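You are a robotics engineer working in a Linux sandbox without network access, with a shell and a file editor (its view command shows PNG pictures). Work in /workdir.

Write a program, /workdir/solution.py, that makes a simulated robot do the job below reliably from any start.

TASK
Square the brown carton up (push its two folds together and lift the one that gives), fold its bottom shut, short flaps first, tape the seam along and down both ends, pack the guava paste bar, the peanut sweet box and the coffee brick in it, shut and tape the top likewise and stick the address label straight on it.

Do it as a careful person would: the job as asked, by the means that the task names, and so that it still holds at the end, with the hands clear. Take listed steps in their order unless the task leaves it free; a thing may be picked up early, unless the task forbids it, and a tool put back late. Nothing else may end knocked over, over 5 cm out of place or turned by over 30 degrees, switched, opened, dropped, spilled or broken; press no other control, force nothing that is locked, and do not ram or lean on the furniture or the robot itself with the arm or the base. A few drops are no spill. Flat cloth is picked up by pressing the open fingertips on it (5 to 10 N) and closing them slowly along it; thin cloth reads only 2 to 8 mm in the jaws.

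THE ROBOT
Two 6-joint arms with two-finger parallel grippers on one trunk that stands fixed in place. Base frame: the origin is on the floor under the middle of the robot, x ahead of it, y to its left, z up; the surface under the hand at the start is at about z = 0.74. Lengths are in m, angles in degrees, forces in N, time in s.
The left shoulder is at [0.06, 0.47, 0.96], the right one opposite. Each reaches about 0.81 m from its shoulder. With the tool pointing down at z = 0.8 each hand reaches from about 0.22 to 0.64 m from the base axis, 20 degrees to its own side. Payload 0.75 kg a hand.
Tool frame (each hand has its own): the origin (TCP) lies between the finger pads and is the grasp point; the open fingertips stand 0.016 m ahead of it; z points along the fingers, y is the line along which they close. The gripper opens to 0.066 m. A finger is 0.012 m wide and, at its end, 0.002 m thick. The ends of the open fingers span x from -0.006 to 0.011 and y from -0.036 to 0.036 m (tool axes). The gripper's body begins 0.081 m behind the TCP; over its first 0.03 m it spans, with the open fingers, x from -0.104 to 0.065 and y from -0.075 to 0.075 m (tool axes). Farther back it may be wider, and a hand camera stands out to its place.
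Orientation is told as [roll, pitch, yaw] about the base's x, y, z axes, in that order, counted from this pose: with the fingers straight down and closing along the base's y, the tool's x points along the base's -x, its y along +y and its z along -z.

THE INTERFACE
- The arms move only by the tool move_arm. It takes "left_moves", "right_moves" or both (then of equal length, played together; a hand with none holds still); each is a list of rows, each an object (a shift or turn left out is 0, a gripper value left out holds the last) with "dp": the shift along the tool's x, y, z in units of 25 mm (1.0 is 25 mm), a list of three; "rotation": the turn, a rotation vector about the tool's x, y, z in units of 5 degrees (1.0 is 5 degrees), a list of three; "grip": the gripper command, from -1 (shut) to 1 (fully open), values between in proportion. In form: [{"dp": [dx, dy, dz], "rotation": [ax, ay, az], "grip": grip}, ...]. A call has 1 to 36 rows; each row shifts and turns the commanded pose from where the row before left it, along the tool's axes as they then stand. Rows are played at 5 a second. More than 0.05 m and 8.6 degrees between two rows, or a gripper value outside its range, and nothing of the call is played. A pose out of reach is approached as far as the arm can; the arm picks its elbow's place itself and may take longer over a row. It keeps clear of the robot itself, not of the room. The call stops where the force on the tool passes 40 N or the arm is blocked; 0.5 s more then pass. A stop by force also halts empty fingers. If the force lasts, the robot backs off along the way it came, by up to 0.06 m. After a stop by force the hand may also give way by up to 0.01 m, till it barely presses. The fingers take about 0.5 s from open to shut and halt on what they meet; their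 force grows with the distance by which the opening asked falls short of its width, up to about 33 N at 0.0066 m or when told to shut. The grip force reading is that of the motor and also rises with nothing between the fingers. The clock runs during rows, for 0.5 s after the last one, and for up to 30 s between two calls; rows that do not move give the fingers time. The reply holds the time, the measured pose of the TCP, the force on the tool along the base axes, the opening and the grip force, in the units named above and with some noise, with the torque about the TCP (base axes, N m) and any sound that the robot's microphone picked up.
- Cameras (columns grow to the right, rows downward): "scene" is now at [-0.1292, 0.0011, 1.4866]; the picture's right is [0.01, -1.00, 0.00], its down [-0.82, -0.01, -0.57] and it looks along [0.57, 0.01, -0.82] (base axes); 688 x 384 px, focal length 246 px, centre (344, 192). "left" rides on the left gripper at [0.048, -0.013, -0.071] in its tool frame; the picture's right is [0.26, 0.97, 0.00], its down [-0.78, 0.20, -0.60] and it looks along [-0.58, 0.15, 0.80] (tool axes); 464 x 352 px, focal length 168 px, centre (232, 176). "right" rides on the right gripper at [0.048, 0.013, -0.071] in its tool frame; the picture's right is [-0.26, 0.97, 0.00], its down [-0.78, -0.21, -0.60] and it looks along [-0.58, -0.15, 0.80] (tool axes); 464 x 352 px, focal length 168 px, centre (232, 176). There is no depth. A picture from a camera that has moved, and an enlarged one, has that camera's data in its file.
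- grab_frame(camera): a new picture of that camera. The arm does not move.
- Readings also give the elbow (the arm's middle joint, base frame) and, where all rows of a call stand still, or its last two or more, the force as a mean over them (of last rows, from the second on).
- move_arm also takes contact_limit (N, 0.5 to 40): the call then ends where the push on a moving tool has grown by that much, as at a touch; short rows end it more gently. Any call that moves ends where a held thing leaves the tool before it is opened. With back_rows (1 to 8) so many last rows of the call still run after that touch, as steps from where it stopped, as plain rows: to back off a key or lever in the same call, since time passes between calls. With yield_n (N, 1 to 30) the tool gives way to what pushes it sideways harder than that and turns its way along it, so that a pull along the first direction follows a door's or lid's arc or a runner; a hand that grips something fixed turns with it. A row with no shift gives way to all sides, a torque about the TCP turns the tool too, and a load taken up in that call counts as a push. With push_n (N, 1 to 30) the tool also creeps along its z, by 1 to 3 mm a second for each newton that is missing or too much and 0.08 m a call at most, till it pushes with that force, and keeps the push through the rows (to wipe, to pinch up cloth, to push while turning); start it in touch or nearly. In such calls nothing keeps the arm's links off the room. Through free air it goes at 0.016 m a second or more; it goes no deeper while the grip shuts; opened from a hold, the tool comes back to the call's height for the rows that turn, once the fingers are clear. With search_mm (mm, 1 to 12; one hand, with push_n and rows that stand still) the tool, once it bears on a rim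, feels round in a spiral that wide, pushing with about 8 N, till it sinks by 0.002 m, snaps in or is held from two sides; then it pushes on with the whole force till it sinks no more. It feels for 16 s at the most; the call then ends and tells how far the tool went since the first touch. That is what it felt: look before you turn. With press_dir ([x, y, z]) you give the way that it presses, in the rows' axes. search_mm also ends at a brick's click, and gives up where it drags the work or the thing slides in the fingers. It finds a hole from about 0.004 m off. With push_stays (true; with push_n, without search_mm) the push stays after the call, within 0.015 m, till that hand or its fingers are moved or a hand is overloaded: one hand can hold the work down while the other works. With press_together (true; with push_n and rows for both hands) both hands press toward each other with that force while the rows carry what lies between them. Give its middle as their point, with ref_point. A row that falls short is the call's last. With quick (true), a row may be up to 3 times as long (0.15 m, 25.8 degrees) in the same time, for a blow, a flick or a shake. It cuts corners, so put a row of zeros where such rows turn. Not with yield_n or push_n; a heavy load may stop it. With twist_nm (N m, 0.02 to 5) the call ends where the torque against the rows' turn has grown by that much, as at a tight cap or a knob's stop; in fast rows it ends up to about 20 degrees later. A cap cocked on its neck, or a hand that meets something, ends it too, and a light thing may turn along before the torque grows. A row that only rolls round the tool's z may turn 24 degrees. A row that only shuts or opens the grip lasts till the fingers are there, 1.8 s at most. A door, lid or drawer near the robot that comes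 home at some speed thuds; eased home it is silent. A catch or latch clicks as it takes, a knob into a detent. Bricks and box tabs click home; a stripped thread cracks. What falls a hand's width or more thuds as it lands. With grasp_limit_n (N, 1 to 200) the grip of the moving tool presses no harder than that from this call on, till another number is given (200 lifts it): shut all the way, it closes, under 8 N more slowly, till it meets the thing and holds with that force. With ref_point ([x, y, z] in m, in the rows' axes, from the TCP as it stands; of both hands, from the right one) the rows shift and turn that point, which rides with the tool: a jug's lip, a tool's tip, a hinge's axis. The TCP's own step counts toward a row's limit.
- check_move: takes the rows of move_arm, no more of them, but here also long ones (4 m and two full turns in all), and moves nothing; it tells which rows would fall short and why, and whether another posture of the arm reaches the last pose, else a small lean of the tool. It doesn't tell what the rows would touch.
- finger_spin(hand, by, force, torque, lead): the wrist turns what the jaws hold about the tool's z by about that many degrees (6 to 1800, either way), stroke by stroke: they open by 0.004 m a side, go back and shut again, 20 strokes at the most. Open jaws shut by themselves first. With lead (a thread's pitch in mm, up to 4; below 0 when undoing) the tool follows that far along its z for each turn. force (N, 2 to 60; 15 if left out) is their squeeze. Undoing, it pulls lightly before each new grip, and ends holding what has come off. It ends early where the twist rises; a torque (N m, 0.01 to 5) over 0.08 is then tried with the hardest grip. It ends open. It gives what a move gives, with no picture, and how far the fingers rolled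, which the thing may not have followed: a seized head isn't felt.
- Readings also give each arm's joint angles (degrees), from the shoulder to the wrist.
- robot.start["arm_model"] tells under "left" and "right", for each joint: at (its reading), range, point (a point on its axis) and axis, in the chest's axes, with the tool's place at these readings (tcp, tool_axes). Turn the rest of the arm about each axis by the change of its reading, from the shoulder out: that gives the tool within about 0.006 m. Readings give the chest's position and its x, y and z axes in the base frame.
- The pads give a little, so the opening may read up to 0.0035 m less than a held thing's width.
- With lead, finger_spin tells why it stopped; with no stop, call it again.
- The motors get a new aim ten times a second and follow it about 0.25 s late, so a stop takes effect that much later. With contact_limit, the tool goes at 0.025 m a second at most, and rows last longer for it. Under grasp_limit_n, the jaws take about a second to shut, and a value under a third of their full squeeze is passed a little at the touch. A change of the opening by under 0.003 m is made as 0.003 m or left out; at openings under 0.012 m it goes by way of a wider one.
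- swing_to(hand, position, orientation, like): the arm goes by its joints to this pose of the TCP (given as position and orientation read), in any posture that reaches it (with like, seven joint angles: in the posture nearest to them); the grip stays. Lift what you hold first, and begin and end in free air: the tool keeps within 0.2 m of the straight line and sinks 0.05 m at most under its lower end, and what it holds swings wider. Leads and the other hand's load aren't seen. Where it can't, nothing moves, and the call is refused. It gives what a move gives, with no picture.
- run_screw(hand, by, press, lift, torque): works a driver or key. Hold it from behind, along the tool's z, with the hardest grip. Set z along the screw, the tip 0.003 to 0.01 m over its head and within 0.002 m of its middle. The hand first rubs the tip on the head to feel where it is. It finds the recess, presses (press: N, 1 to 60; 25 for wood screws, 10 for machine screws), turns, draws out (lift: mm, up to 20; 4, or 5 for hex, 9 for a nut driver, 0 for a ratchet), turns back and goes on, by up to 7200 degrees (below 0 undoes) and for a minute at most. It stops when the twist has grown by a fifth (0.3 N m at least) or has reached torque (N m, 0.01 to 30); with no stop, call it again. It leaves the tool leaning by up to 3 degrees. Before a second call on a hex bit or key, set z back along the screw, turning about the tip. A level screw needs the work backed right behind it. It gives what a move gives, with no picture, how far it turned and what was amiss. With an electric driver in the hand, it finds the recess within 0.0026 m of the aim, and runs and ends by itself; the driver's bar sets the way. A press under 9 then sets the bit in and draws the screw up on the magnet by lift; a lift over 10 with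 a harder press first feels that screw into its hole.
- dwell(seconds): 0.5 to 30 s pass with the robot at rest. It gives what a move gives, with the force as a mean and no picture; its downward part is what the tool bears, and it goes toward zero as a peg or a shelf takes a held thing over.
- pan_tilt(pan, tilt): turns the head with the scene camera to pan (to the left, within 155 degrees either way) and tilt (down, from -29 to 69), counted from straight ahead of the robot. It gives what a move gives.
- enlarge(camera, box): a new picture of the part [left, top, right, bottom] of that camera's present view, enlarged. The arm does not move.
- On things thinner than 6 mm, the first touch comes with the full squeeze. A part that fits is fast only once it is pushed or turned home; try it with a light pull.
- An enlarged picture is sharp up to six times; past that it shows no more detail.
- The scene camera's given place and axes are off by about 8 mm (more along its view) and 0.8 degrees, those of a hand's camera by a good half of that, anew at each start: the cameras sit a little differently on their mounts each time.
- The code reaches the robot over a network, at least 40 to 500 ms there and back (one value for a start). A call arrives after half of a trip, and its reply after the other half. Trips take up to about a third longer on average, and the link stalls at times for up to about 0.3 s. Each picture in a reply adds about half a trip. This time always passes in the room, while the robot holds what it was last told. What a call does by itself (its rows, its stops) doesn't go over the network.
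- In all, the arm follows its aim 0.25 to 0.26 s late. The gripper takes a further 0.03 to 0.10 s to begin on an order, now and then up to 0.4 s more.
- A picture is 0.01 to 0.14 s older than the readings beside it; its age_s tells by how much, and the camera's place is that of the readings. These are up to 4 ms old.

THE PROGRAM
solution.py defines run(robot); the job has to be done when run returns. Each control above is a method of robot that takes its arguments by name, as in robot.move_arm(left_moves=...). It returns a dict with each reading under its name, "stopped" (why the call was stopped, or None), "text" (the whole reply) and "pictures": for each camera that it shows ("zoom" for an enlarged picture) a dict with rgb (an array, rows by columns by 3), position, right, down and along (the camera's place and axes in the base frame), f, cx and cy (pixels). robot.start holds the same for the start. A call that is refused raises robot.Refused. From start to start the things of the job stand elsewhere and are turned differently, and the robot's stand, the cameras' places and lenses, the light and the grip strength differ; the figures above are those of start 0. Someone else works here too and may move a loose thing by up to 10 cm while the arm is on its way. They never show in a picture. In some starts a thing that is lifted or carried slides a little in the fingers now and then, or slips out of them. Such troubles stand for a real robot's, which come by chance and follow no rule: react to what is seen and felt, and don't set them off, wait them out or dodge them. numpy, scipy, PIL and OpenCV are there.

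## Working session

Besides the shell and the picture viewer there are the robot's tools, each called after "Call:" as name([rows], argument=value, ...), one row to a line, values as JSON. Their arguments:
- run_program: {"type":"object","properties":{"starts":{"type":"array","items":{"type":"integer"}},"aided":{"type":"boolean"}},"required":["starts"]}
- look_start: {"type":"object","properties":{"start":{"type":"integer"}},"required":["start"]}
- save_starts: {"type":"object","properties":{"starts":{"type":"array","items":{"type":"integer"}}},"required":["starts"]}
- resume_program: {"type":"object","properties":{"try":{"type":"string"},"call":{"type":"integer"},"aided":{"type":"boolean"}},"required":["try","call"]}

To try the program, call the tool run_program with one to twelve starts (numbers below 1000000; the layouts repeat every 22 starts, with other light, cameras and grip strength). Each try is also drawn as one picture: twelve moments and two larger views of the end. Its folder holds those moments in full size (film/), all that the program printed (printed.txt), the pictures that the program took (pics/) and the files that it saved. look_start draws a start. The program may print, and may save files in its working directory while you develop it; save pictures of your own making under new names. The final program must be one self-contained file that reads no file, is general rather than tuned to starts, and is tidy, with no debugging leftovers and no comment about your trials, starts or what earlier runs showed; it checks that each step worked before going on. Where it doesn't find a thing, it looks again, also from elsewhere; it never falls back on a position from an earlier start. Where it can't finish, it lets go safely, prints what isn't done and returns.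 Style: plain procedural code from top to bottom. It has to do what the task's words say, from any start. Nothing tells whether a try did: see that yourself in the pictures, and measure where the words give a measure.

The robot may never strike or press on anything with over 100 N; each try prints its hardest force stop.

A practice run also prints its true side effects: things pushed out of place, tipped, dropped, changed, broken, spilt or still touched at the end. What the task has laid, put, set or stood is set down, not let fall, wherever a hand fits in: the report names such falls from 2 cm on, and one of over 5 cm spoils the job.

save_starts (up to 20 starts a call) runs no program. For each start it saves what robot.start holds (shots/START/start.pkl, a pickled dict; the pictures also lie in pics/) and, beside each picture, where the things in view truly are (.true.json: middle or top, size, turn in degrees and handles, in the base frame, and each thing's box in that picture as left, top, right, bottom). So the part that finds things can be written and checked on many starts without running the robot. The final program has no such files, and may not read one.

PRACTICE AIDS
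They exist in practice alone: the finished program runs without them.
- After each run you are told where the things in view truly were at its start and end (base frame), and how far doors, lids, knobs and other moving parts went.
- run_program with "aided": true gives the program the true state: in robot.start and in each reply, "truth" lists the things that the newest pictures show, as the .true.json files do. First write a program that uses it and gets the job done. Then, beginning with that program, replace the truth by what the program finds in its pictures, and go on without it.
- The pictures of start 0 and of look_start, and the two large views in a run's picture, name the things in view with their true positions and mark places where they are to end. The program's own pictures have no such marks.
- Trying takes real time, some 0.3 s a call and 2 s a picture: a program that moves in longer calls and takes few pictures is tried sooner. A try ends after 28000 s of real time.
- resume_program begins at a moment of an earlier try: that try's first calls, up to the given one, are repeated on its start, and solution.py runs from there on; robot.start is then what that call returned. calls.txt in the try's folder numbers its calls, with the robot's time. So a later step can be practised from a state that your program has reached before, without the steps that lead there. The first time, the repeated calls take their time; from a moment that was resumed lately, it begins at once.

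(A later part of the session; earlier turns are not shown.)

```bash
cd /workdir/dev && cat dbg.py dry.py sq.py turn.py
```

```text
import json
np.set_printoptions(precision=4, suppress=True, linewidth=200)
T = {}
HEARD=[]
def heard():
    h=','.join(HEARD); HEARD.clear(); return h and 'HEARD '+h
def note(r):
    if r.get('heard'): HEARD.append(r['heard'])
    for t in r.get('truth', []): T[t['name'].replace('brown carton ', '')] = dict(t, at=S['r']['clock'])
DRY=False
def expect(f):
    if not f(): raise SystemExit('expect')
def said(why):
    if 'reach' in why: print([(k,v) for k,v in S['r'].items() if 'reach' in k]); raise SystemExit('reach')
    S['stops'] = S.get('stops', 0) + ('40 N' in why or 'reach' in why or 'blocked' in why or 'passed its' in why)
    if S['stops'] > 3: raise SystemExit('too many stops')
    if 'touch' not in why and 'grown' not in why and 'changed' not in why: print('  stop:', re.sub(r'stopped in |the force on the tool |; the commanded.*| by as much as was asked|\(the readings.*?\)', '', why))
def check_reach(h, pose, q):
    if margin(h, pose, q) < -3 and S.get('warned') != S['r']['clock']: print('  !reach', h, pose[0], q.round()); S['warned'] = S['r']['clock']
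def tell(*a): print('  ',*[np.round(x,3) if isinstance(x,(np.ndarray,tuple)) else x for x in a])
def snap(name, p=(0.42, 0.0, 0.85), span=0.8, cam='scene'):
    if DRY: return
    if cam not in S['whole']: picture(cam)
    P = picture(cam) if (span is None or cam!='scene' and span==0.8) else close_up(V(*p), span, cam)
    keep(name, P); return P
def preset(k):
    """calibration of start 4 or 5, for resumed experiments"""
    o,m=CAL[k]
    for h in HANDS: S['offset'][h]=V(*o[h]); adopt(h)
    for c in m: S['mount'][c]=V(*m[c])
    picture('scene')
CAL={4: ({'left': [0.9154, -0.2947, 0.1355, -1.8893, 1.3519, -1.3371], 'right': [-1.4699, -0.3031, -0.0953, 4.6031, 1.4582, 2.4503]}, {'left': [-0.0002, 0.0022, 0.0013, 0.2342, 0.349, -0.196], 'right': [0.0002, 0.0013, -0.0007, 0.2928, 0.0021, -0.0226], 'scene': [-0.0048, 0.0002, 0.019, 0.4811, -0.6196, -0.0441]}), 5: ({'left': [1.4463, -0.2844, 0.251, -2.6118, 0.3499, 1.3432], 'right': [-1.1647, 0.1252, -0.3412, 4.1278, -0.6461, -2.4669]}, {'left': [-0.0045, -0.0026, -0.007, 0.1322, -0.0987, 0.0588], 'right': [0.0012, -0.0038, -0.0025, 0.2167, -0.1618, -0.024], 'scene': [0.0064, -0.0045, -0.0021, 0.257, -0.6133, -0.7371]})}
def plain(v):
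    if isinstance(v, dict): return {k: plain(x) for k, x in v.items()}
    if isinstance(v, (list, tuple)): return [plain(x) for x in v]
    return v.tolist() if isinstance(v, (np.ndarray, np.generic)) else v
def keep(name, P, **extra):
    S['n'] = S.get('n', 0) + 1
    cv2.imwrite('s%02d_%s.png' % (S['n'], name), P['rgb'][..., ::-1])
    json.dump(plain({k: v for k, v in P.items() if k not in ('rgb','maps')} | {'truth': T, 'extra': extra, 'cal': [S['offset'],S['mount']], 'r': {k: v for k, v in S['r'].items() if k.startswith(('left', 'right', 'clock'))}}), open('s%02d_%s.json' % (S['n'], name), 'w'))
def sh(tag, *hs, a=False):
    t = ' '.join('|%s %s lag %s F%s' % (h[0], ' '.join('%.0f' % (1000*x) for x in now(h)[0]), ','.join('%.0f' % (1000*x) for x in lag(h)), ','.join('%.0f' % x for x in force(h))) + (' w%.1f' % (1000*width(h)) if 0.001 < width(h) < 0.064 else '') for h in hs)
    print('%s %.0fs %s %s %s' % (tag, S['r']['clock'], t, angles() if a else '', heard()))
def angles():
    if not T: return ''
    return ' '.join('%s=%.0f' % (''.join(w[0] for w in k.split()), t['now']) for k, t in sorted(T.items(), key=lambda kv: kv[0].split()[::-1]) if 'now' in t and t['at'] == S['r']['clock'] and abs(t['now']) > 2.5 and abs(t['now']-90) > 1.1 and k not in ('back wall','right wall')) + ''.join(' %s%s %s' % (k[:2], [round(1000*x) for x in T[k].get('top', T[k].get('centre'))], T[k].get('yaw','')) for k in ([k for k in ('inside','brown carton','back wall') if k in T and T[k]['at'] == S['r']['clock']][:1]))
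def lowest(h):
    p, R = now(h); w = width(h) / 2 + 0.002
    return min((p + R @ V(x, y, TIP))[2] for x in (-0.006, 0.006) for y in (-w, w))
LOG = []
def rec(tag=''):
    LOG.append(plain({'tag': tag, **{h: {'qc': joints(h, S['cmd'][h], S['q'][h]), 'qg': S['q'][h], 'qm': joints(h, now(h), S['q'][h]), 'w': S['r'][h + '_force'] + S['r'][h + '_moment']} for h in HANDS}}))
    json.dump(LOG, open('log.json', 'w'))
def carton_truth():
    u = along(T['inside']['yaw'] + 90)
    return V(*T['inside']['top'][:2], 0.74) + 0.045 * u, u, np.cross(Z, u)
def run(robot):
    import traceback
    begin(robot)
    try: main(robot)
    except BaseException as e:
        print('ABORT', repr(e), [ (f.name,f.lineno) for f in traceback.extract_tb(e.__traceback__)][1:])
def box_truth(default):
    if DRY: return default
    picture('scene'); t=T['brown carton'] if T['brown carton']['at']==S['r']['clock'] else None
    ts=[T[k] for k in ('left wall','right wall','back wall') if k in T and T[k]['at']==S['r']['clock']]
    if t is None:
        a=[T[k] for k in ('left wall','right wall')]; m=(V(*a[0]['centre'])+V(*a[1]['centre']))/2; return V(m[0],m[1],TABLE), wrap(heading(V(*a[0]['centre'])-m)-90,180)
    yaw=wrap(t['yaw']+90-45,180)+45; c=V(*t['centre']); n=along(yaw)*np.sign((V(*ts[0]['centre'])-c)@along(yaw))
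    return V(*(c+0.0867*n)[:2],TABLE), yaw
def gun_truth():
    if DRY: return (V(0.495,-0.309,0.769),rot(Z,-5))
    for cam in ('scene','right','left'):
        picture(cam); t=T.get('red tape gun')
        if t and t['at']==S['r']['clock']: break
    else: print('  gun unseen')
    c=V(*t['centre'])
    if t['tilt']<2: return c, rot(Z,t['yaw'])
    from scipy.optimize import least_squares
    G0=now('right')[1]@S['gun'][1]
    def res(v):
        G=Rot.from_rotvec(v).as_matrix()@G0
        return np.r_[(G@V(-0.0954,-0.0173,0)-(V(*t['handles'][0])-c))/0.001,(np.degrees(np.arccos(G[2,2]))-t['tilt'])/0.5,wrap(heading(G[:,0])-t['yaw'])*np.hypot(*G[:2,0])/0.5]
    return c, Rot.from_rotvec(least_squares(res,np.zeros(3)).x).as_matrix()@G0
def gs(tag,m,yaw):
    if DRY: return
    if not T: print(tag,heard()); return
    c,G=gun_truth(); mt,yt=box_now(); B=np.stack([along(yaw+90),along(yaw),Z],1); p,R=now('right'); g=S['goal']['right']
    f=lambda v:','.join('%.0f'%x for x in v)
    r=(c+G@ROLLER-mt)@np.stack([along(yt+90),along(yt),Z],1); k=p+R@S['gun'][0]; w=g[0]+g[1]@S['gun'][0]
    print('%s %.0fs at %s lag %s unseen %s psi%.0f axis %s slip %s F %s %s'%(tag,S['r']['clock'],f(1000*r),f(1000*(w-k)@B),f(1000*(r-(k-m)@B)),np.degrees(np.arctan2(-G[:,0]@B[:,0],-G[2,0])),f(np.degrees(V(G[:,2]@along(yt+90),G[2,2]))),f(rotvec(S['gun'][1].T@R.T@G)),f(force('right')@B),heard()))
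def box_now():
    """true middle and yaw from the newest truth"""
    t=T['brown carton']; ts=[T[k] for k in ('left wall','right wall','back wall') if k in T]
    if T['left wall']['at']==T.get('right wall',{'at':0})['at']>t['at']:
        a=[T[k] for k in ('left wall','right wall')]; m=(V(*a[0]['centre'])+V(*a[1]['centre']))/2; return V(m[0],m[1],TABLE), wrap(heading(V(*a[0]['centre'])-m)-90-45,180)+45
    o=max(ts,key=lambda v:v['at']); yaw=wrap(t['yaw']+90-45,180)+45; c=V(*t['centre']); n=along(yaw)*np.sign((V(*o['centre'])-c)@along(yaw))
    return V(*(c+0.0867*n)[:2],TABLE), yaw
def item(tag):
    if DRY: return
    picture('left'); m,y=box_truth(None); g=T[S['item']]; sh(tag,'left',a=False); print('     box',(1000*m[:2]).round(),y,'item',((V(*g['centre'])-m)@rot(Z,y)*1000).round(),round(wrap(g['yaw']-y,180)),'tilt',g['tilt'],angles().split(' br')[0].split(' in')[0])
# python3 dry.py : dry-run ../solution.py, printing reach margins per move
import sys,pickle,collections
src=open('/workdir/solution.py').read()
exec(src)
st=pickle.load(open('/workdir/shots/5/start.pkl','rb'))
class Fake:
    start=st
    def reply(s):
        r=dict(S['r']); r['stopped']=None; r.pop('truth',None)
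        for h in HANDS:
            p,R=S['goal'][h]; r[h+'_position']=list(p); r[h+'_orientation']=list(Rot.from_matrix(R@DOWN).as_euler('xyz',degrees=True)); r[h+'_joint angles']=list(np.insert(S['q'][h]*SENSE[h],2,0))
        return r
    def move_arm(s,**k):
        import traceback
        f=[f for f in traceback.extract_stack() if f.name not in ('play','move','go','shift','move_arm','grip','together','touch')][-1]
        out=[]
        for h,L in Q.items():
            L=np.array(L); i=L[:,0].argmin(); j=np.abs(np.diff(L[:,4])).max() if len(L)>1 else 0
            if L[i,0]<LIM or j>20 or np.abs(L[:,5]).min()<12 or ALL: out.append('%s m=%.0f q=%s q5min=%.0f dq4=%.0f'%(h[0],L[i,0],L[i,1:].round().astype(int),np.abs(L[:,5]).min(),j))
        if out: print(f.name,f.lineno,' | '.join(out))
        Q.clear(); return s.reply()
    def swing_to(s,hand,position,orientation,like):
        q=np.delete(like,2)*SENSE[hand]; S['q'][hand]=q; S['goal'][hand]=forward(hand,q); print('swing',hand,q.round(),round(margin(hand,S['goal'][hand],q))); return s.reply()
    def __getattr__(s,n): return lambda **k: s.reply()
Q=collections.defaultdict(list); LIM=8; ALL=len(sys.argv)>1
def check_reach(h,pose,q): Q[h].append([margin(h,pose,q),*q])
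def sh(*a,**k): pass
def snap(*a,**k): pass
def arrive(*a,**k): pass
def picture(*a): pass
def learn(*a): pass
def expect(*a): pass
DRY=True
begin(Fake()); main(S['robot'])


# ---------------------------------------------------------------- squaring

MIDDLE = V(0.42, 0.0, TABLE)


def both(value):
    return dict.fromkeys(HANDS, value)


def outline(parts):
    """Points along the edges of a thing, as seen from above."""
    hulls = [cv2.convexHull(points[:, :2].astype('f'))[:, 0] for _, points in parts]
    return np.concatenate([np.linspace(hull, np.roll(hull, 1, 0), 1 + 48 // len(hull)).reshape(-1, 2) for hull in hulls])


def room(x, others):
    """How far other things are from the flat carton, and how far from the fingers that will square it."""
    points = (others - x[:2]) @ rot(Z, x[2])[:2, :2]
    def gap(low, high):
        d = np.maximum(low - points, points - high)
        return (np.linalg.norm(np.maximum(d, 0), axis=1) + np.minimum(d.max(1), 0)).min()
    return gap(V(-0.135, -0.293), V(0.135, 0.123)), min(gap(V(-0.022, 0), V(0.022, 0.17)), gap(V(-0.055, -0.325), V(0.075, 0)))


def best_place(x, others):
    """The nearest place to which the flat carton can be slid so that the fingers have room and the arms reach well."""
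    def merit(goal):
        brushes = min(room(x + (goal - x) * t, others)[0] for t in (0.5, 1)) - min(room(x, others)[0], 0.005)
        return (min(room(goal, others)[1], 0.008) + 2 * min(brushes, 0) - 0.001 * max(abs(goal[2]) - 10, 0)
                - 0.03 * np.linalg.norm((goal - x) * (1, 1, 0.003)) - 0.003 * np.any(goal != x))
    return max([x] + [V(a, x[1] + b, yaw) for a in np.arange(0.375, max(x[0], 0.39), 0.015)
                      for b in np.arange(-0.06, 0.061, 0.01) for yaw in (-10, -5, 0, 5, 10)], key=merit)


def slide_flat(start, goal):
    """Slide the flat carton with the fingertips on it."""
    def hands(x, z):
        return {h: poke(V(*x[:2], TABLE + z) + v * along(x[2] + 90), -SIDE[h] * 50, 20) for h, v in zip(HANDS, (0.08, -0.23))}
    for h in HANDS:
        swing(h, hands(start, 0.15)[h])
    move(**hands(start, 0.05), grips=both(-1))
    stays(tube, start, 0.9)
    move(**hands(start, 0.028), speed=0.05)
    learn(*HANDS)
    move(**hands(start, 0.01), speed=0.04, push=both(-7 * Z), hold=2); sh('onflat',*HANDS,a=True)
    drag = {h: 2 * unit(hands(goal, 0)[h][0] - hands(start, 0)[h][0]) - 7 * Z for h in HANDS}
    move(**hands(start + 0.15 * (goal - start), 0.01), speed=0.03, push=drag)
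    move(**hands(goal, 0.01), speed=0.04, hold=2); sh('slid',*HANDS,a=True)
    move(**hands(goal, 0.03), speed=0.05, push=both(0 * Z))
    move(**hands(goal, 0.15))


def stop_pose(c, yaw, tilt, out=0.0, up=0.0):
    """The left hand's shut fingers against the left fold of the lying carton."""
    u = along(yaw)
    return tip(c + (0.124 + out) * along(yaw + 90) + (0.002 + up) * Z, frame(rot(u, -tilt) @ -Z, u))


def hook_pose(c, yaw, angle, out=0.0, up=0.0):
    """The right hand's open jaws at the right fold, when that is raised by the angle."""
    u, v = along(yaw), along(yaw + 90)
    roll, tilt, lean, under = (np.interp(angle, (0, 14, 55, 90), k) for k in (
        (-75, -75, 0, 0), (20, 20, 28, 28), (-5, -5, 10, 15), (0.012, 0.012, 0.028, 0.031)))
    R = rot(Z, yaw + roll) @ rot(X, tilt) @ DOWN @ rot(Y, -lean)
    fold = c - 0.12 * v + 0.0035 * Z + 0.17 * rot(u, -angle) @ -v
    inward = np.interp(angle, (14, 55, 65, 90, 125), (-0.005, 0.014, 0.01, -0.0035, -0.024))
    return tip(fold + (0.0035 - under + up) * Z + (inward - out) * v + 0.034 * R[:, 1], R)


def find_flat():
    """Find the flat carton, and slide it to where there is room to square it."""
    others = outline(flat_on(GUN, 0)(*find_gun()) + [part for name in GOODS for part in ware(name)(*find_ware(name))])
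    for slides in range(3):
        x = find('carton', tube, range(-40, 41, 10), 0, 0.9)
        goal = best_place(x, others); tell('room', x, room(x, others), goal, room(goal, others))
        if slides == 2 or np.linalg.norm((goal - x) * (1, 1, 0.002)) < 0.008:
            return x
        slide_flat(x, goal)


def open_up(x):
    """Push the folds together and lift the right one, till the walls stand upright in the middle of the table."""
    def squeeze(f, left, right):
        return {'left': -f * along(yaw + 90) - left * Z, 'right': f * along(yaw + 90) - right * Z}
    def span():
        (p, R), (q, Q) = now('left'), now('right')
        return np.linalg.norm(p + TIP * R[:, 2] - q - Q @ V(0, -0.034, TIP))
    start = c, yaw = V(*x[:2], TABLE), x[2]
    swing('left', stop_pose(c, yaw, 10, 0.012, 0.15))
    swing('right', hook_pose(c, yaw, 2, 0.01, 0.15))
    move(stop_pose(c, yaw, 10, 0.012, 0.07), hook_pose(c, yaw, 2, 0.01, 0.07), grips={'left': -1, 'right': 1})
    stays(tube, x, 0.9)
    move(stop_pose(c, yaw, 10, 0.012, 0.022), hook_pose(c, yaw, 2, 0.01, 0.022), speed=0.05)
    learn(*HANDS)
    move(stop_pose(c, yaw, 15, 0.012, 0.004), hook_pose(c, yaw, 2, 0.01, 0.004), speed=0.04, push_n=4, hold=5); sh('table',*HANDS); snap('table',c-0.08*Y)
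    move(stop_pose(c, yaw, 27, 0, 0.004), hook_pose(c, yaw, 2, 0, 0.004), speed=0.02, push_n=4, push=squeeze(4, 0, 0), hold=2)
    move(stop_pose(c, yaw, 27, 0, 0.004), hook_pose(c, yaw, 2, 0, 0.004), push=squeeze(18, 2, 0), hold=4); sh('squeezed',*HANDS,a=True)
    flat = span()
    for angle, f, t in ((7, 18, 0), (14, 18, 0), (24, 14, 0), (36, 11, 0.1), (50, 10, 0.3), (62, 9, 0.7), (72, 8, 1)):
        c, yaw = start[0] + t * (MIDDLE - start[0]), start[1] * (1 - t)
        move(stop_pose(c, yaw, 27 + 25 * t, 0.002 * t, 0.004 + 0.008 * t), hook_pose(c, yaw, angle, 0, 0.004),
             speed=0.07, push=squeeze(f, 2 - 2 * t, 0)); tell(angle, round(1000*flat), round(1000*(flat-span())), T.get('left wall',{}).get('now'))
        if angle == 36 and not 0.008 < flat - span() < 0.04:
            move([stop_pose(c, yaw, 27, 0, 0.004)], [hook_pose(c, yaw, a, 0, 0.004) for a in (24, 14, 4)], speed=0.07, push=squeeze(4, 0, 0))
            move(stop_pose(c, yaw, 15, 0.012, 0.01), hook_pose(c, yaw, 2, 0.01, 0.01), speed=0.04, push=both(0 * Z))
            raise Trouble('the carton does not open')
    move(stop_pose(c, yaw, 55, 0.002, 0.015), hook_pose(c, yaw, 90), speed=0.06, push=squeeze(5, 0, 2))
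    go('right', S['goal']['right'], push_n=13, press_dir=list(S['goal']['right'][1].T @ -Z), hold=7); sh('press',*HANDS,a=True)
    go('left', [stop_pose(c, yaw, 50, 0.02, 0.07), stop_pose(c, yaw, 40, 0.15, 0.15)], push=0 * Z)


def overbend():
    """With the right hand on the carton's upper corner, lean the walls so far over that they spring back to square."""
    def leaning(angle, tilt=8):
        R = rot(X, tilt) @ DOWN @ rot(Y, -20)
        return tip(finger + 0.17 * (rot(X, -angle) @ -Y - Z) - 0.034 * R[:, 1], R)
    p, R = now('right')
    finger = p + R @ V(0, 0.034, TIP)
    settle('right', -13 * Z)
    go('right', [leaning(95, 18), leaning(104)], push_n=12, speed=0.04)
    settle('right', -11 * Z)
    go('right', [leaning(a) for a in (111, 118, 125, 132)], speed=0.05, push=-3 * Z, hold=30); sh('over','right',a=True)
    go('right', [leaning(a) for a in (115, 105, 95)], speed=0.05, push=0 * Z)
    shift('right', V(0, -0.02, 0.06))
    shift('right', V(0, -0.15, 0.03))


def square():
    open_up(find_flat())
    overbend()
    x = find('carton', tube, [(yaw, angle) for yaw in (-15, 0, 15) for angle in (2, 30, 60, 90)], 0, 0.8); sh('square',a=True)
    require(75 < x[3] < 105, 'the carton does not stay square')
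    return x


# ---------------------------------------------------------------- standing the carton up, moving it and turning it over

def stand(x):
    """Take the lying carton between level hands and stand it on its top flaps."""
    def hands(t, gap, reach=0.1235):
        pitch, yaw = 90 * t, x[2] * (1 - t)
        a, v = np.radians(pitch), along(yaw + 90)
        middle = c + t * (MIDDLE - c) + (0.136 * np.sin(a) + 0.0885 * np.cos(a) + gap) * Z
        point, up = middle + rot(v, pitch) @ (0.04 * Z) + 0.0022 * (x[3] - 90) * v, -rot(v, pitch - 45) @ Z
        return {h: tip(point + SIDE[h] * reach * v, frame(-SIDE[h] * v, np.cross(-SIDE[h] * v, up))) for h in HANDS}
    def clamped(*way, **options):
        move(**{h: [hands(*w)[h] for w in way] for h in HANDS}, push_n=10, press_together=True,
             push={h: -10 * SIDE[h] * along(x[2] * (1 - way[-1][0]) + 90) for h in HANDS}, **options); sh('clamp',*HANDS,a=True)
        require(0.26 < np.linalg.norm(now('left')[0] - now('right')[0]) < 0.295, 'the carton is not between the hands')
    c = V(*x[:2], TABLE)
    for h in HANDS:
        swing(h, hands(0, 0.17, 0.22)[h], V(0, 0, 0, SIDE[h] * 80, 0, 0))
    move(**hands(0, 0.03, 0.165), grips=both(0.8))
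    stays(tube, x, 0.8)
    move(**hands(0, 0, 0.145), speed=0.05, hold=1)
    learn(*HANDS)
    move(**hands(0, 0, 0.128), speed=0.04, hold=1)
    clamped((0, 0), speed=0.005, hold=8)
    clamped((0, 0.025), speed=0.04)
    clamped(*[(k / 6, 0.025) for k in range(1, 7)], speed=0.06, turn=25); snap('stand')
    clamped((1, -0.002), speed=0.03, hold=2)
    for h in HANDS:
        settle(h, -10 * SIDE[h] * Y)
    move(**{h: back(now(h), 0.015) for h in HANDS}, push=both(0 * Z), speed=0.02)
    move(**hands(1, 0.1, 0.26))
    S['carton'] = V(*MIDDLE[:2], 0)
    find_carton(INVERTED, 0, 0, 0)


def carry(goal, *state):
    """Slide and turn the standing carton to the goal, with open jaws round two opposite corners."""
    def hands(t, out=0.004):
        x, y, yaw = start + t * (goal - start)
        poses = {}
        for h, azimuth, tilt in (('left', 243 + 0.8 * yaw, 56), ('right', 63 + 0.7 * yaw, 46)):
            n, e, across = SIDE[h] * along(yaw), SIDE[h] * along(yaw + 90), along(azimuth + 90)
            corner = V(x, y, TABLE + 0.082) + (0.0885 + out) * n + (0.1235 + out) * e
            poses[h] = poke(corner - 0.033 * (abs(across @ n) * n + abs(across @ e) * e), azimuth, tilt)
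        return poses
    for tries in range(3):
        find_carton(*state)
        start = S['carton']
        if np.linalg.norm((goal - start)[:2]) < 0.018 and abs(goal[2] - start[2]) < 6:
            return V(*start[:2], TABLE), start[2]
        for h, pose in hands(0, 0.01).items():
            swing(h, back(pose, 0.13))
        move(**{h: back(pose, 0.06) for h, pose in hands(0, 0.01).items()}, grips=both(1))
        stays(carton(*state), start, 0.8)
        move(**hands(0, 0.01), speed=0.05)
        learn(*HANDS)
        move(**{h: [hands(t)[h] for t in np.linspace(0, 1, 7)] for h in HANDS}, speed=0.06, hold=1)
        arrive(*HANDS); sh('carried',*HANDS,a=True)
        move(**{h: back(pose, 0.13) for h, pose in hands(1, 0.01).items()})
    raise Trouble('the carton does not go where it should')


def flip():
    """Turn the taped carton over about its diagonal, with open jaws wedged on two opposite corners."""
    def hands(middle, height, diagonal, turn, slant, out=0.0):
        poses = {}
        for h, roll in (('left', turn - 18), ('right', 180 - turn)):
            R = aim(diagonal + 90 * (1 + SIDE[h]), 90, roll) @ rot(Y, slant * np.sign(np.cos(np.radians(roll))))
            poses[h] = tip(middle + height * Z + SIDE[h] * (0.1226 + out) * along(diagonal), R)
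        return poses
    def carried(*way, **options):
        move(**{h: [hands(*w)[h] for w in way] for h in HANDS}, push={h: -8.5 * SIDE[h] * along(way[-1][2]) for h in HANDS}, **options); sh('flip',*HANDS,a=True)
        require(abs((lag('left') - lag('right')) @ along(way[-1][2])) < 0.04, 'the carton is not between the hands')
    m, yaw = carry(TAPING, INVERTED, 90, 90, 90)
    ready = hands(m, 0.105, yaw + 60, 0, 38, 0.012)
    for h, near in (('left', np.zeros(6)), ('right', V(0, 0, 0, 55, 0, 60))):
        swing(h, back(ready[h], 0.13), near)
    move(**{h: back(pose, 0.05) for h, pose in ready.items()}, grips=both(1), speed=0.1)
    stays(carton(INVERTED, 90, 90, 90), S['carton'], 0.8)
    move(**ready, speed=0.04)
    learn(*HANDS)
    move(**hands(m, 0.105, yaw + 60, 0, 38, 0.003), speed=0.03)
    carried((m, 0.105, yaw + 60, 0, 38), hold=8); snap('caged')
    carried((m, 0.14, yaw + 60, 0, 34), speed=0.04)
    carried((MIDDLE, 0.2, 112, 0, 0), speed=0.06, turn=25)
    carried(*[(MIDDLE, 0.2, 112, a, 0) for a in range(30, 181, 30)], turn=30); snap('flipped')
    carried((MIDDLE, 0.12, 120, 180, 34), speed=0.06, turn=25)
    carried((MIDDLE, 0.08, 120, 180, 38), speed=0.03, hold=2)
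    move(**hands(MIDDLE, 0.08, 120, 180, 38, 0.012), push=both(0 * Z), speed=0.01)
    withdraw()
    S['carton'] = V(*MIDDLE[:2], 0)
    find_carton(UPRIGHT, 0, 0, 0)
```

```bash
cd /workdir/dev && cat flap.py pack.py tape.py label.py e44.py e46.py last.sh lay.py
```

```text
# ---------------------------------------------------------------- flaps

SQUARE_ON, TAPING = V(0.42, 0.0, 0), V(0.41, -0.04, 63)


def fold_short(rim):
    """Fold both short flaps in at once, so far that they stay down."""
    def hands(angle, lift=0.0):
        a = np.radians(angle)
        e, z = 0.122 - 0.048 * np.sin(a) + 0.005 * np.cos(a), rim - 0.003 + 0.048 * np.cos(a) + 0.005 * np.sin(a) + lift
        return {h: poke(m + SIDE[h] * e * t + z * Z, yaw - SIDE[h] * 90, np.interp(angle, (0, 90, 135), (55, 38, 29))) for h in HANDS}
    def way(*angles):
        return {h: [hands(a)[h] for a in angles] for h in HANDS}
    m, yaw = carry(SQUARE_ON, rim, 0, 0, 0)
    t = along(yaw + 90)
    for h, pose in hands(-40, 0.03).items():
        swing(h, back(pose, 0.08))
    move(**hands(-40, 0.03), grips=both(-1), grasp_limit_n=200)
    stays(carton(rim, 0, 0, 0), S['carton'], 0.8)
    move(**hands(-18), speed=0.05)
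    learn(*HANDS)
    move(**way(0, 15, 30, 45), speed=0.06, push={h: -3 * SIDE[h] * t - 2 * Z for h in HANDS})
    move(**way(60, 75, 90, 105), speed=0.06, push=both(-5 * Z))
    move(**way(120, 138), speed=0.05, push={h: 4 * SIDE[h] * t - 5 * Z for h in HANDS}, hold=30); sh('short',*HANDS,a=True)
    folded = all(abs(lag(h)[2]) < 0.018 for h in HANDS)
    move(**way(120, 100, 80), speed=0.08, push=both(0 * Z))
    move(**{h: back(S['goal'][h], 0.13) for h in HANDS}); sh('shorts',a=True)
    require(folded, 'the short flaps do not go down')


def start_long(rim):
    """Pinch the near long flap at both ends, with the inner fingers holding the short flaps down, and bend it over them."""
    def hands(lean, inset=0.083, up=0.0):
        turn = rot(along(yaw + 90), lean)
        return {h: tip(m - 0.0867 * along(yaw) + SIDE[h] * inset * along(yaw + 90) + rim * Z + up * turn @ Z,
                       turn @ aim(yaw - SIDE[h] * 90, 45)) for h in HANDS}
    m, yaw = carry(SQUARE_ON, rim, 80, 0, 0)
    for h, pose in hands(0, 0.19, 0.09).items():
        swing(h, pose)
    move(**hands(0, 0.15, 0.06), grips=both(0.3))
    stays(carton(rim, 80, 0, 0), S['carton'], 0.8)
    move(**hands(0, 0.092, 0.025), speed=0.06)
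    learn(*HANDS)
    move(**hands(0, 0.085, 0.016), grips=both(-0.65), speed=0.03, hold=2)
    move(**hands(0, 0.083, -0.001), speed=0.03, push=both(-4 * Z))
    move(**hands(0, 0.083, -0.001), grips=both(-1), hold=3); sh('pinch',*HANDS,a=True)
    pinched = all(0.0012 < width(h) < 0.01 for h in HANDS)
    if pinched:
        move(**hands(40), turn=20)
        move(**hands(60), turn=20, push=both(0 * Z)); sh('leant',*HANDS,a=True)
        wait(5)
        move(**hands(27, 0.083, 0.003), turn=25)
    move(**hands(27 * pinched, 0.086, 0.008), grips=both(-0.2), speed=0.02, hold=3, push=both(0 * Z))
    move(**hands(27 * pinched, 0.11, 0.03), speed=0.05)
    move(**hands(27 * pinched, 0.19, 0.075), speed=0.1); sh('started',a=True)
    require(pinched, 'the long flap is not between the fingers')


def fold_long(rim):
    """Fold both long flaps in at once, pushing as hard as it takes."""
    def normal(h, angle):
        return rot(along(yaw + 90), -SIDE[h] * angle) @ (-SIDE[h] * along(yaw))
    def hands(angle, out=0.0):
        poses = {}
        for h, azimuth in (('left', -100), ('right', 88)):
            r = np.interp(angle, (45, 90), (0.073, 0.062)) * (rot(along(yaw + 90), -SIDE[h] * angle) @ Z)
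            poses[h] = poke(m + SIDE[h] * 0.087 * along(yaw) + rim * Z + r - (0.005 + out) * normal(h, angle), azimuth, 55)
        return poses
    m, yaw = carry(TAPING, rim, 84, 26, 0)
    for h, pose in hands(0, 0.05).items():
        swing(h, back(pose, 0.08))
    move(**hands(0, 0.04), grips=both(-1))
    stays(carton(rim, 84, 26, 0), S['carton'], 0.8)
    move(**hands(0, 0.015), speed=0.05)
    learn(*HANDS)
    f = 4
    for angle in (12, 22, 30, 38, 48, 60, 75, 90):
        for _ in range(4):
            move(**hands(angle), speed=0.03, hold=1, push={h: f * normal(h, angle) for h in HANDS}); (f>9 or angle==90) and sh('fold%d f%.0f'%(angle,f),*HANDS,a=True)
            short = sum(lag(h) @ normal(h, angle) for h in HANDS)
            f = np.clip(f + np.clip(short / sum(give(h, normal(h, angle)) for h in HANDS), -3, 4), 3, 20)
            if short < 0.012:
                break
        else:
            raise Trouble('the long flaps are stuck')
    wait(6)
    move(**{h: [hands(a)[h] for a in (75, 60, 45, 30)] for h in HANDS}, speed=0.06, push=both(0 * Z))
    withdraw(); sh('longs',a=True)

# ---------------------------------------------------------------- packing

GOODS = {'guava paste bar': (V(0.11, 0.055, 0.038), 3.0), 'peanut sweet box': (V(0.125, 0.056, 0.038), 1.6), 'coffee brick': (V(0.13, 0.057, 0.042), 2.0)}
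PITCH = 20


def ease(h, pose):
    """How comfortably a pose is reached: degrees to the nearest joint limit, or to a straight wrist."""
    q = joints(h, pose)
    return min(margin(h, pose), q[2] - 35, abs(q[4]) - 8)


def item_pose(p, azimuth, up=0.0, lean=0.0):
    """The left hand round an item whose underside has its middle at p."""
    turn = rot(along(azimuth), lean)
    R = turn @ aim(azimuth, PITCH)
    return p + up * Z + turn @ (0.035 * Z - 0.002 * along(azimuth)), R


def draw_near(p, yaw, size):
    """Press on an item that lies too far off, and drag it toward the shoulder."""
    out = heading(p - SHOULDER['left'])
    def fingers(d, z):
        return poke(p - d * along(out) + (size[2] + z) * Z, out, np.interp(way - d, (0, 0.2), (12, 40)))
    way = np.linalg.norm((p - SHOULDER['left'])[:2]) - 0.52
    swing('left', fingers(0.03, 0.08))
    go('left', fingers(0, 0.025), grip=0); learn('left')
    go('left', fingers(0, 0.004), speed=0.03, push_n=5, press_dir=list(fingers(0, 0)[1].T @ -Z), hold=5); sh('on','left')
    go('left', fingers(way, 0.004), speed=0.05, push_n=5, press_dir=list(fingers(0, 0)[1].T @ -Z)); sh('drawn','left')
    go('left', fingers(way, 0.1)); learn('left')


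def pick(name, p, yaw):
    size, weight = GOODS[name]
    azimuth = max((yaw, yaw + 180), key=lambda a: min(ease('left', item_pose(p, a, z)) for z in (0, 0.1)))
    swing('left', item_pose(p, azimuth, 0.13))
    go('left', item_pose(p, azimuth, 0.07), grip=1)
    go('left', item_pose(p, azimuth, 0.045), speed=0.05); learn('left'); go('left', item_pose(p, azimuth, 0.04), speed=0.05); sh('over','left'); snap('over',k=1,cam='left')
    go('left', item_pose(p, azimuth), speed=0.05); sh('round','left')
    grip('left', -1, grasp_limit_n=14); sh("shut","left"); print(S['r']['left_grip_force'])
    expect(lambda: 0.045 < width('left') < 0.062)
    bear('left', weight, 0 * Z)
    go('left', item_pose(p, azimuth, 0.08), speed=0.1)
    go('left', item_pose(p + 0.3 * (V(0.4, 0.35, TABLE) - p), azimuth, 0.22)); item('up')


def place(m, yaw, side):
    """Lay the held item across the carton's floor: at its left end (1), its right end (-1) or in the middle (0)."""
    def at(n, e, z, lean):
        return item_pose(m + n * along(yaw) + e * along(yaw + 90) + (0.0075 + z) * Z, yaw, 0, lean)
    swing('left', at(0, 0.2, 0.23, -10))
    go('left', at(0, 0.03, 0.215, -10))
    go('left', at(0, 0.03, 0.195, -10), speed=0.05); learn('left'); snap('entry',k=1,cam='left'); item('entry')
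    go('left', [at(0, 0.02, 0.165, -8), at(0.02, 0.015, 0.125, -5), at(0.02, 0.01, 0.08, 0), at(0.006, 0.02 * side, 0.055, 10 * side)], speed=0.08); item('in')
    go('left', [at(0.006, 0.06 * side, 0.03, 22 * side), at(0.01, 0.089 * side, 0.012 * abs(side), 25 * side)], speed=0.05, hold=1); item('down'); snap('down')
    bear('left')
    grip('left', 1)
    go('left', [at(0.012, 0.075 * side, 0.04, 22 * side), at(0.016, 0.02 * side, 0.07, 10 * side), at(0.02, 0.01, 0.12, -5), at(0.02, 0.03, 0.19, -10)], speed=0.1); snap('out',k=1,cam='left'); item('out')
    go('left', at(0, 0.2, 0.23, -10))


# ---------------------------------------------------------------- taping

ROLLER, HANDLE = V(0.1415, -0.0505, 0), V(-0.047, -0.017, -0.006)
LYING_GUN = flat_on(GUN, 0.769)


def gun_hold(slant):
    """The tool's axes in the gun's, with the fingers at that slant to the handle."""
    return rot(Y, -slant) @ DOWN @ rot(Z, 180)


def gun_pose(roller, yaw, lean):
    """The hand's pose that stands the gun on its roller there, with the handle leaning ahead along the seam."""
    x = rot(along(yaw), -lean) @ -Z
    R = np.stack([x, np.cross(-along(yaw), x), -along(yaw)], 1) @ S['gun'][1].T
    return roller - R @ S['gun'][0], R


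def note_gun(origin, G):
    """Note the gun's origin and axes, in the tool's."""
    S['gun'] = origin + G @ ROLLER, G
    bear('right', 4.5, origin + G @ V(0.02, 0, 0), S['gun'][0])


def see_gun():
    """See how the gun sits in the hand."""
    def held(*x):
        G = turned(V(*x[3:])) @ gun_hold(47).T
        return V(*x[:3]) - G @ HANDLE, G
    def shape(*x):
        origin, G = held(*x)
        return placed(GUN, p + R @ origin, R @ G)
    p, R = now('right')
    pictures = [picture('right'), close_up(shape(*np.zeros(6))[0][1].mean(0), 0.5)]
    x = fit(pictures, shape, np.zeros(6), V(0.005, 0.002, 0.005, 2, 4, 2), trust=100)
    tell('gun', x * ([1000] * 3 + [1] * 3), shares(pictures, shape(*x)))
    note_gun(*held(*x))


def take_gun():
    x = find('tape gun', LYING_GUN, range(-180, 180, 10), -1, 0.7)
    centre, G = V(*x[:2], 0.769), rot(Z, x[2])
    p, R = centre + G @ HANDLE, G @ gun_hold(20)
    swing('right', (p + 0.14 * Z, R), V(0, 0, 0, 0, 0, -130))
    go('right', (p + 0.04 * Z, R), grip=0.5)
    learn('right'); snap('pregun',cam='right')
    go('right', (p, R), speed=0.06)
    grip('right', -1, grasp_limit_n=200); sh('shut','right')
    note_gun(-gun_hold(47).T @ HANDLE, gun_hold(47).T)
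    go('right', (p + 0.17 * Z, R), speed=0.08)
    return centre, G


def hold_seam(m, yaw, rim):
    def fingers(z):
        return poke(m + 0.07 * along(yaw + 90) + (rim + z) * Z, yaw - 90, 48)
    swing('left', fingers(0.14), V(0, 0, 0, -90, 0, 90))
    go('left', fingers(0.075), grip=1)
    arrive('left')
    go('left', fingers(0.018), speed=0.05, push=-12 * Z); sh('seam','left',a=True)
    go('left', fingers(0.008), speed=0.02, grip=0.3, push=-16 * Z); sh('seam','left',a=True)
    press('left', 20); sh('held','left',a=True)


def roller():
    p, R = now('right')
    return p + R @ S['gun'][0]


def lay_gun(centre, G):
    def lying(z):
        R = G @ S['gun'][1].T
        return centre + G @ ROLLER + z * Z - R @ S['gun'][0], R
    go('right', [lying(0.2), lying(0.06)], speed=0.15)
    learn('right')
    see_gun()
    go('right', lying(0.02), speed=0.05)
    go('right', lying(-0.004), speed=0.02, push=-2 * Z)
    bear('right')
    grip('right', 0.6)
    go('right', back(S['goal']['right'], 0.03), push=0 * Z, speed=0.05)
    shift('right', 0.12 * Z)


def tape(m, yaw, rim):
    n, t, end = along(yaw), along(yaw + 90), 0.1355
    def at(e, z, lean):
        return gun_pose(m + e * t + (rim + 0.002 + z) * Z, yaw, lean)
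    def roll(tag, way, push, speed=0.025, **options):
        go('right', [at(*w) for w in way], speed=speed, push=push, **options); gs(tag,m,yaw)
    def anchor(z):
        return poke(m + 0.058 * n - 0.02 * t + (rim + z) * Z, -100, 50)
    go('right', at(-0.18, 0.02, 10), speed=0.12, turn=25)
    learn('right')
    see_gun()
    hold_seam(m, yaw, rim)
    m, yaw = find_carton(m, yaw, rim, 90, 90)
    n, t = along(yaw), along(yaw + 90)
    go('right', at(-0.155, -0.06, 3), speed=0.05)
    arrive('right'); gs('ready',m,yaw)
    roll('wall', [(-end + 0.01, -0.053, 3)], 5 * t + 2 * Z, hold=2)
    roll('up', [(-end + 0.012, -0.008, 3)], 6 * t + 2 * Z)
    roll('round', [(-end + 0.002, 0.01, 5), (-end + 0.008, 0.022, 7), (-0.115, 0.02, 10)], 0 * t)
    roll('on', [(-0.115, 0.008, 10)], 1 * t - 8 * Z, hold=2)
    roll('top', [(-0.06, 0.008, 15), (-0.02, 0.008, 15)], 2 * t - 8 * Z, 0.04)
    expect(lambda: (roller()-m)@t>-0.06)
    p, R = S['goal']['left']
    go('left', [(p + 0.05 * Z, R), (p + V(0, 0.16, 0.08), R)], push=0 * Z)
    swing('left', back(anchor(0.05), 0.08))
    roll('mid', [(0.07, 0.008, 15)], 2 * t - 8 * Z, 0.04)
    go('left', anchor(0.03), grip=0.4)
    learn('left')
    go('left', anchor(0.004), speed=0.04, push=-10 * Z)
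    press('left', 20); sh('anchor','left',a=True)
    roll('end', [(0.104, 0.008, 15)], 2 * t - 7 * Z, 0.03)
    roll('lift', [(0.108, 0.024, 15)], 1 * t, 0.03)
    roll('round', [(0.135, 0.024, 40), (0.148, 0.012, 52), (0.148, -0.012, 52)], 1 * t, 0.04)
    roll('press', [(end - 0.006, -0.012, 52)], -4 * t, hold=2)
    roll('down', [(end - 0.008, -0.03, 52)], -5 * t - 1 * Z)
    roll('down', [(end - 0.008, -0.046, 52)], -5 * t - 1 * Z)
    for lean in (44, 38, 32):
        roll('lean%d'%lean, [(end - 0.008, -0.046, lean)], -5 * t, turn=12)
    snap('cut',m+rim*Z+0.08*t,0.4)
    roll('off', [(end + 0.012, -0.045, 45), (end + 0.015, 0.0, 52), (0.13, 0.035, 55)], 0 * t, 0.05)
    roll('away', [(0.0, 0.035, 55), (-0.12, 0.035, 30)], 0 * t, 0.1)
    go('left', back(S['goal']['left'], 0.12), push=0 * Z)


# ---------------------------------------------------------------- the label

LYING_LABEL = flat_on(LABEL, 0.815)


def label_pose(point, yaw, slant, skew, side=1):
    """The right hand's pose with its fingertips at that point of a label that slants down along the heading `yaw`."""
    return tip(point, rot(Z, yaw) @ rot(Y, slant) @ rot(Z, skew) @ frame(X, side * Z))
def lab(tag,p,span=0.35):
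    if DRY: return
    snap(tag,p,span); sh(tag,'right'); t=T['address label']; print('    ',t['centre'],t['yaw']+90,t['tilt'],t['foot_top_z'],t['at']==S['r']['clock'])
def main(robot):
    if not DRY: preset(5)
    m,by=find_carton(V(0.418,-0.039,TABLE),65,UPRIGHT,90,90) if not DRY else (V(0.418,-0.039,TABLE),65)
    x=find('label',LYING_LABEL,range(-90,90,15),-1,0.5) if not DRY else V(0.417,-0.484,2); c=V(x[0],x[1],0.815); yaw=x[2]; skew=50
    def at(e,z,slant): return label_pose(c+(e-0.057)*along(yaw)-0.012*along(yaw+90)+z*Z,yaw,slant,skew)
    swing('right',back(at(0,0.03,18),0.06),V(0,0,0,-90,0,90))
    go('right',back(at(0.013,0.006,18),0.05),grip=0.1,speed=0.05); arrive('right')
    go('right',at(0.013,0.006,18),speed=0.04,hold=1)
    grip('right',-1,grasp_limit_n=200); lab('shut',c)
    go('right',[at(*w) for w in ((0.015,0.02,22),(0.022,0.04,30),(0.033,0.065,40),(0.033,0.1,40))],speed=0.04)
    go('right',at(0.033,0.17,25),speed=0.08); lab('free',c+0.13*Z)
    yaw=by-90; c=m-0.044*along(by)+(UPRIGHT+0.002)*Z
    glide({'right':joints('right',at(0.03,0.13,25),V(0,0,0,50,0,90))})
    go('right',at(0.03,0.09,25),speed=0.05); arrive('right'); lab('over',c+0.05*Z)
    for a,s in ((48,30),(42,30),(36,28),(28,26),(20,24),(12,22),(6,22)):
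        go('right',at(0.114-0.1*np.cos(np.radians(a)),0.1*np.sin(np.radians(a)),s),speed=0.03,hold=1); lab('a%d'%a,c+0.02*Z)
    grip('right',-0.4); lab('open',c)
    go('right',back(S['goal']['right'],0.02),speed=0.02); lab('back',c)
    go('right',back(S['goal']['right'],0.04),speed=0.02); lab('off',c)
def lab(tag,p,span=0.2):
    if DRY: return
    picture('left'); snap(tag,p,span,'left'); t=T['address label']; print(tag,(1000*now('right')[0]).round(),force('right'),t['centre'],t['tilt'],t['foot_top_z'],t['at']==S['r']['clock'],heard())
def main(robot):
    preset(5)
    m,by=V(0.418,-0.039,TABLE),66.5; skew=50
    yaw=by-90; c=m-0.044*along(by)+(UPRIGHT+0.002)*Z
    def at(e,z,slant): return label_pose(c+(e-0.057)*along(yaw)-0.012*along(yaw+90)+z*Z,yaw,slant,skew)
    def arc(a,s,r=0.1): go('right',at(0.114-r*np.cos(np.radians(a)),r*np.sin(np.radians(a)),s),speed=0.03,hold=1)
    def dab(e,z): return poke(c+e*along(yaw)+0.015*along(yaw+90)+z*Z,-55,50)
    def side(): swing('left',poke(c+0.15*along(by)+0.02*Z,by+180,70))
    def lift():
        for a,s in ((15,24),(30,27),(45,30)): arc(a,s,0.097); lab('arc',c+0.02*Z)
        for z in (0.09,0.11): go('right',at(0.05,z,30),speed=0.03,hold=1); lab('up',c+0.02*Z)
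    swing('left',dab(0.045,0.15)); go('left',dab(0.045,0.15),grip=1); side()
    lift()
    arc(45,30); arc(36,28); arc(20,24); arc(7,22)
    swing('left',dab(0.045,0.08)); go('left',dab(0.045,0.02),grip=-1); arrive('left')
    for e in (0.045,0.025,0.005):
        go('left',dab(e,0.015),speed=0.05)
        go('left',dab(e,0),speed=0.03,push=-8*Z,hold=3); sh('dab','left')
        go('left',dab(e,0.02),push=0*Z)
    go('left',dab(e,0.08),grip=1); side(); lift()
#!/bin/bash
# last.sh [head-lines] [cols] [width]: print + montage of newest run
d=$(ls -d /workdir/runs/*/ | sort | tail -1); cd $d; echo $d; date +%H:%M
[ "${1:-0}" != 0 ] && head -n $1 printed.txt | cut -c1-200
rm -f /tmp/m.png; ls s[0-9]*.png >/dev/null 2>&1 && python3 /workdir/dev/mont.py /tmp/m.png ${2:-3} ${3:-520} s[0-9]*.png
exit 0
# layouts from saved truth
def layout(s):
    T={}
    for f in glob.glob(f'../shots/{s}/pics/*.true.json')+sorted(glob.glob(f'../runs/*_start{s}/pics/00[0-9]_*.true.json'))[:6]:
        tr=json.load(open(f)); tr=tr if isinstance(tr,list) else tr['things']
        for t in tr: T.setdefault(t['name'].replace('brown carton ',''),t)
    try: extra=json.load(open('layouts.json'))[str(s)]
    except Exception: extra={}
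    for k,v in extra.items(): T.setdefault(k,v)
    y=wrap(T['inside']['yaw']+90); T['c']=V(*T['inside']['top'][:2],TABLE)+0.045*along(y),y
    return T
```

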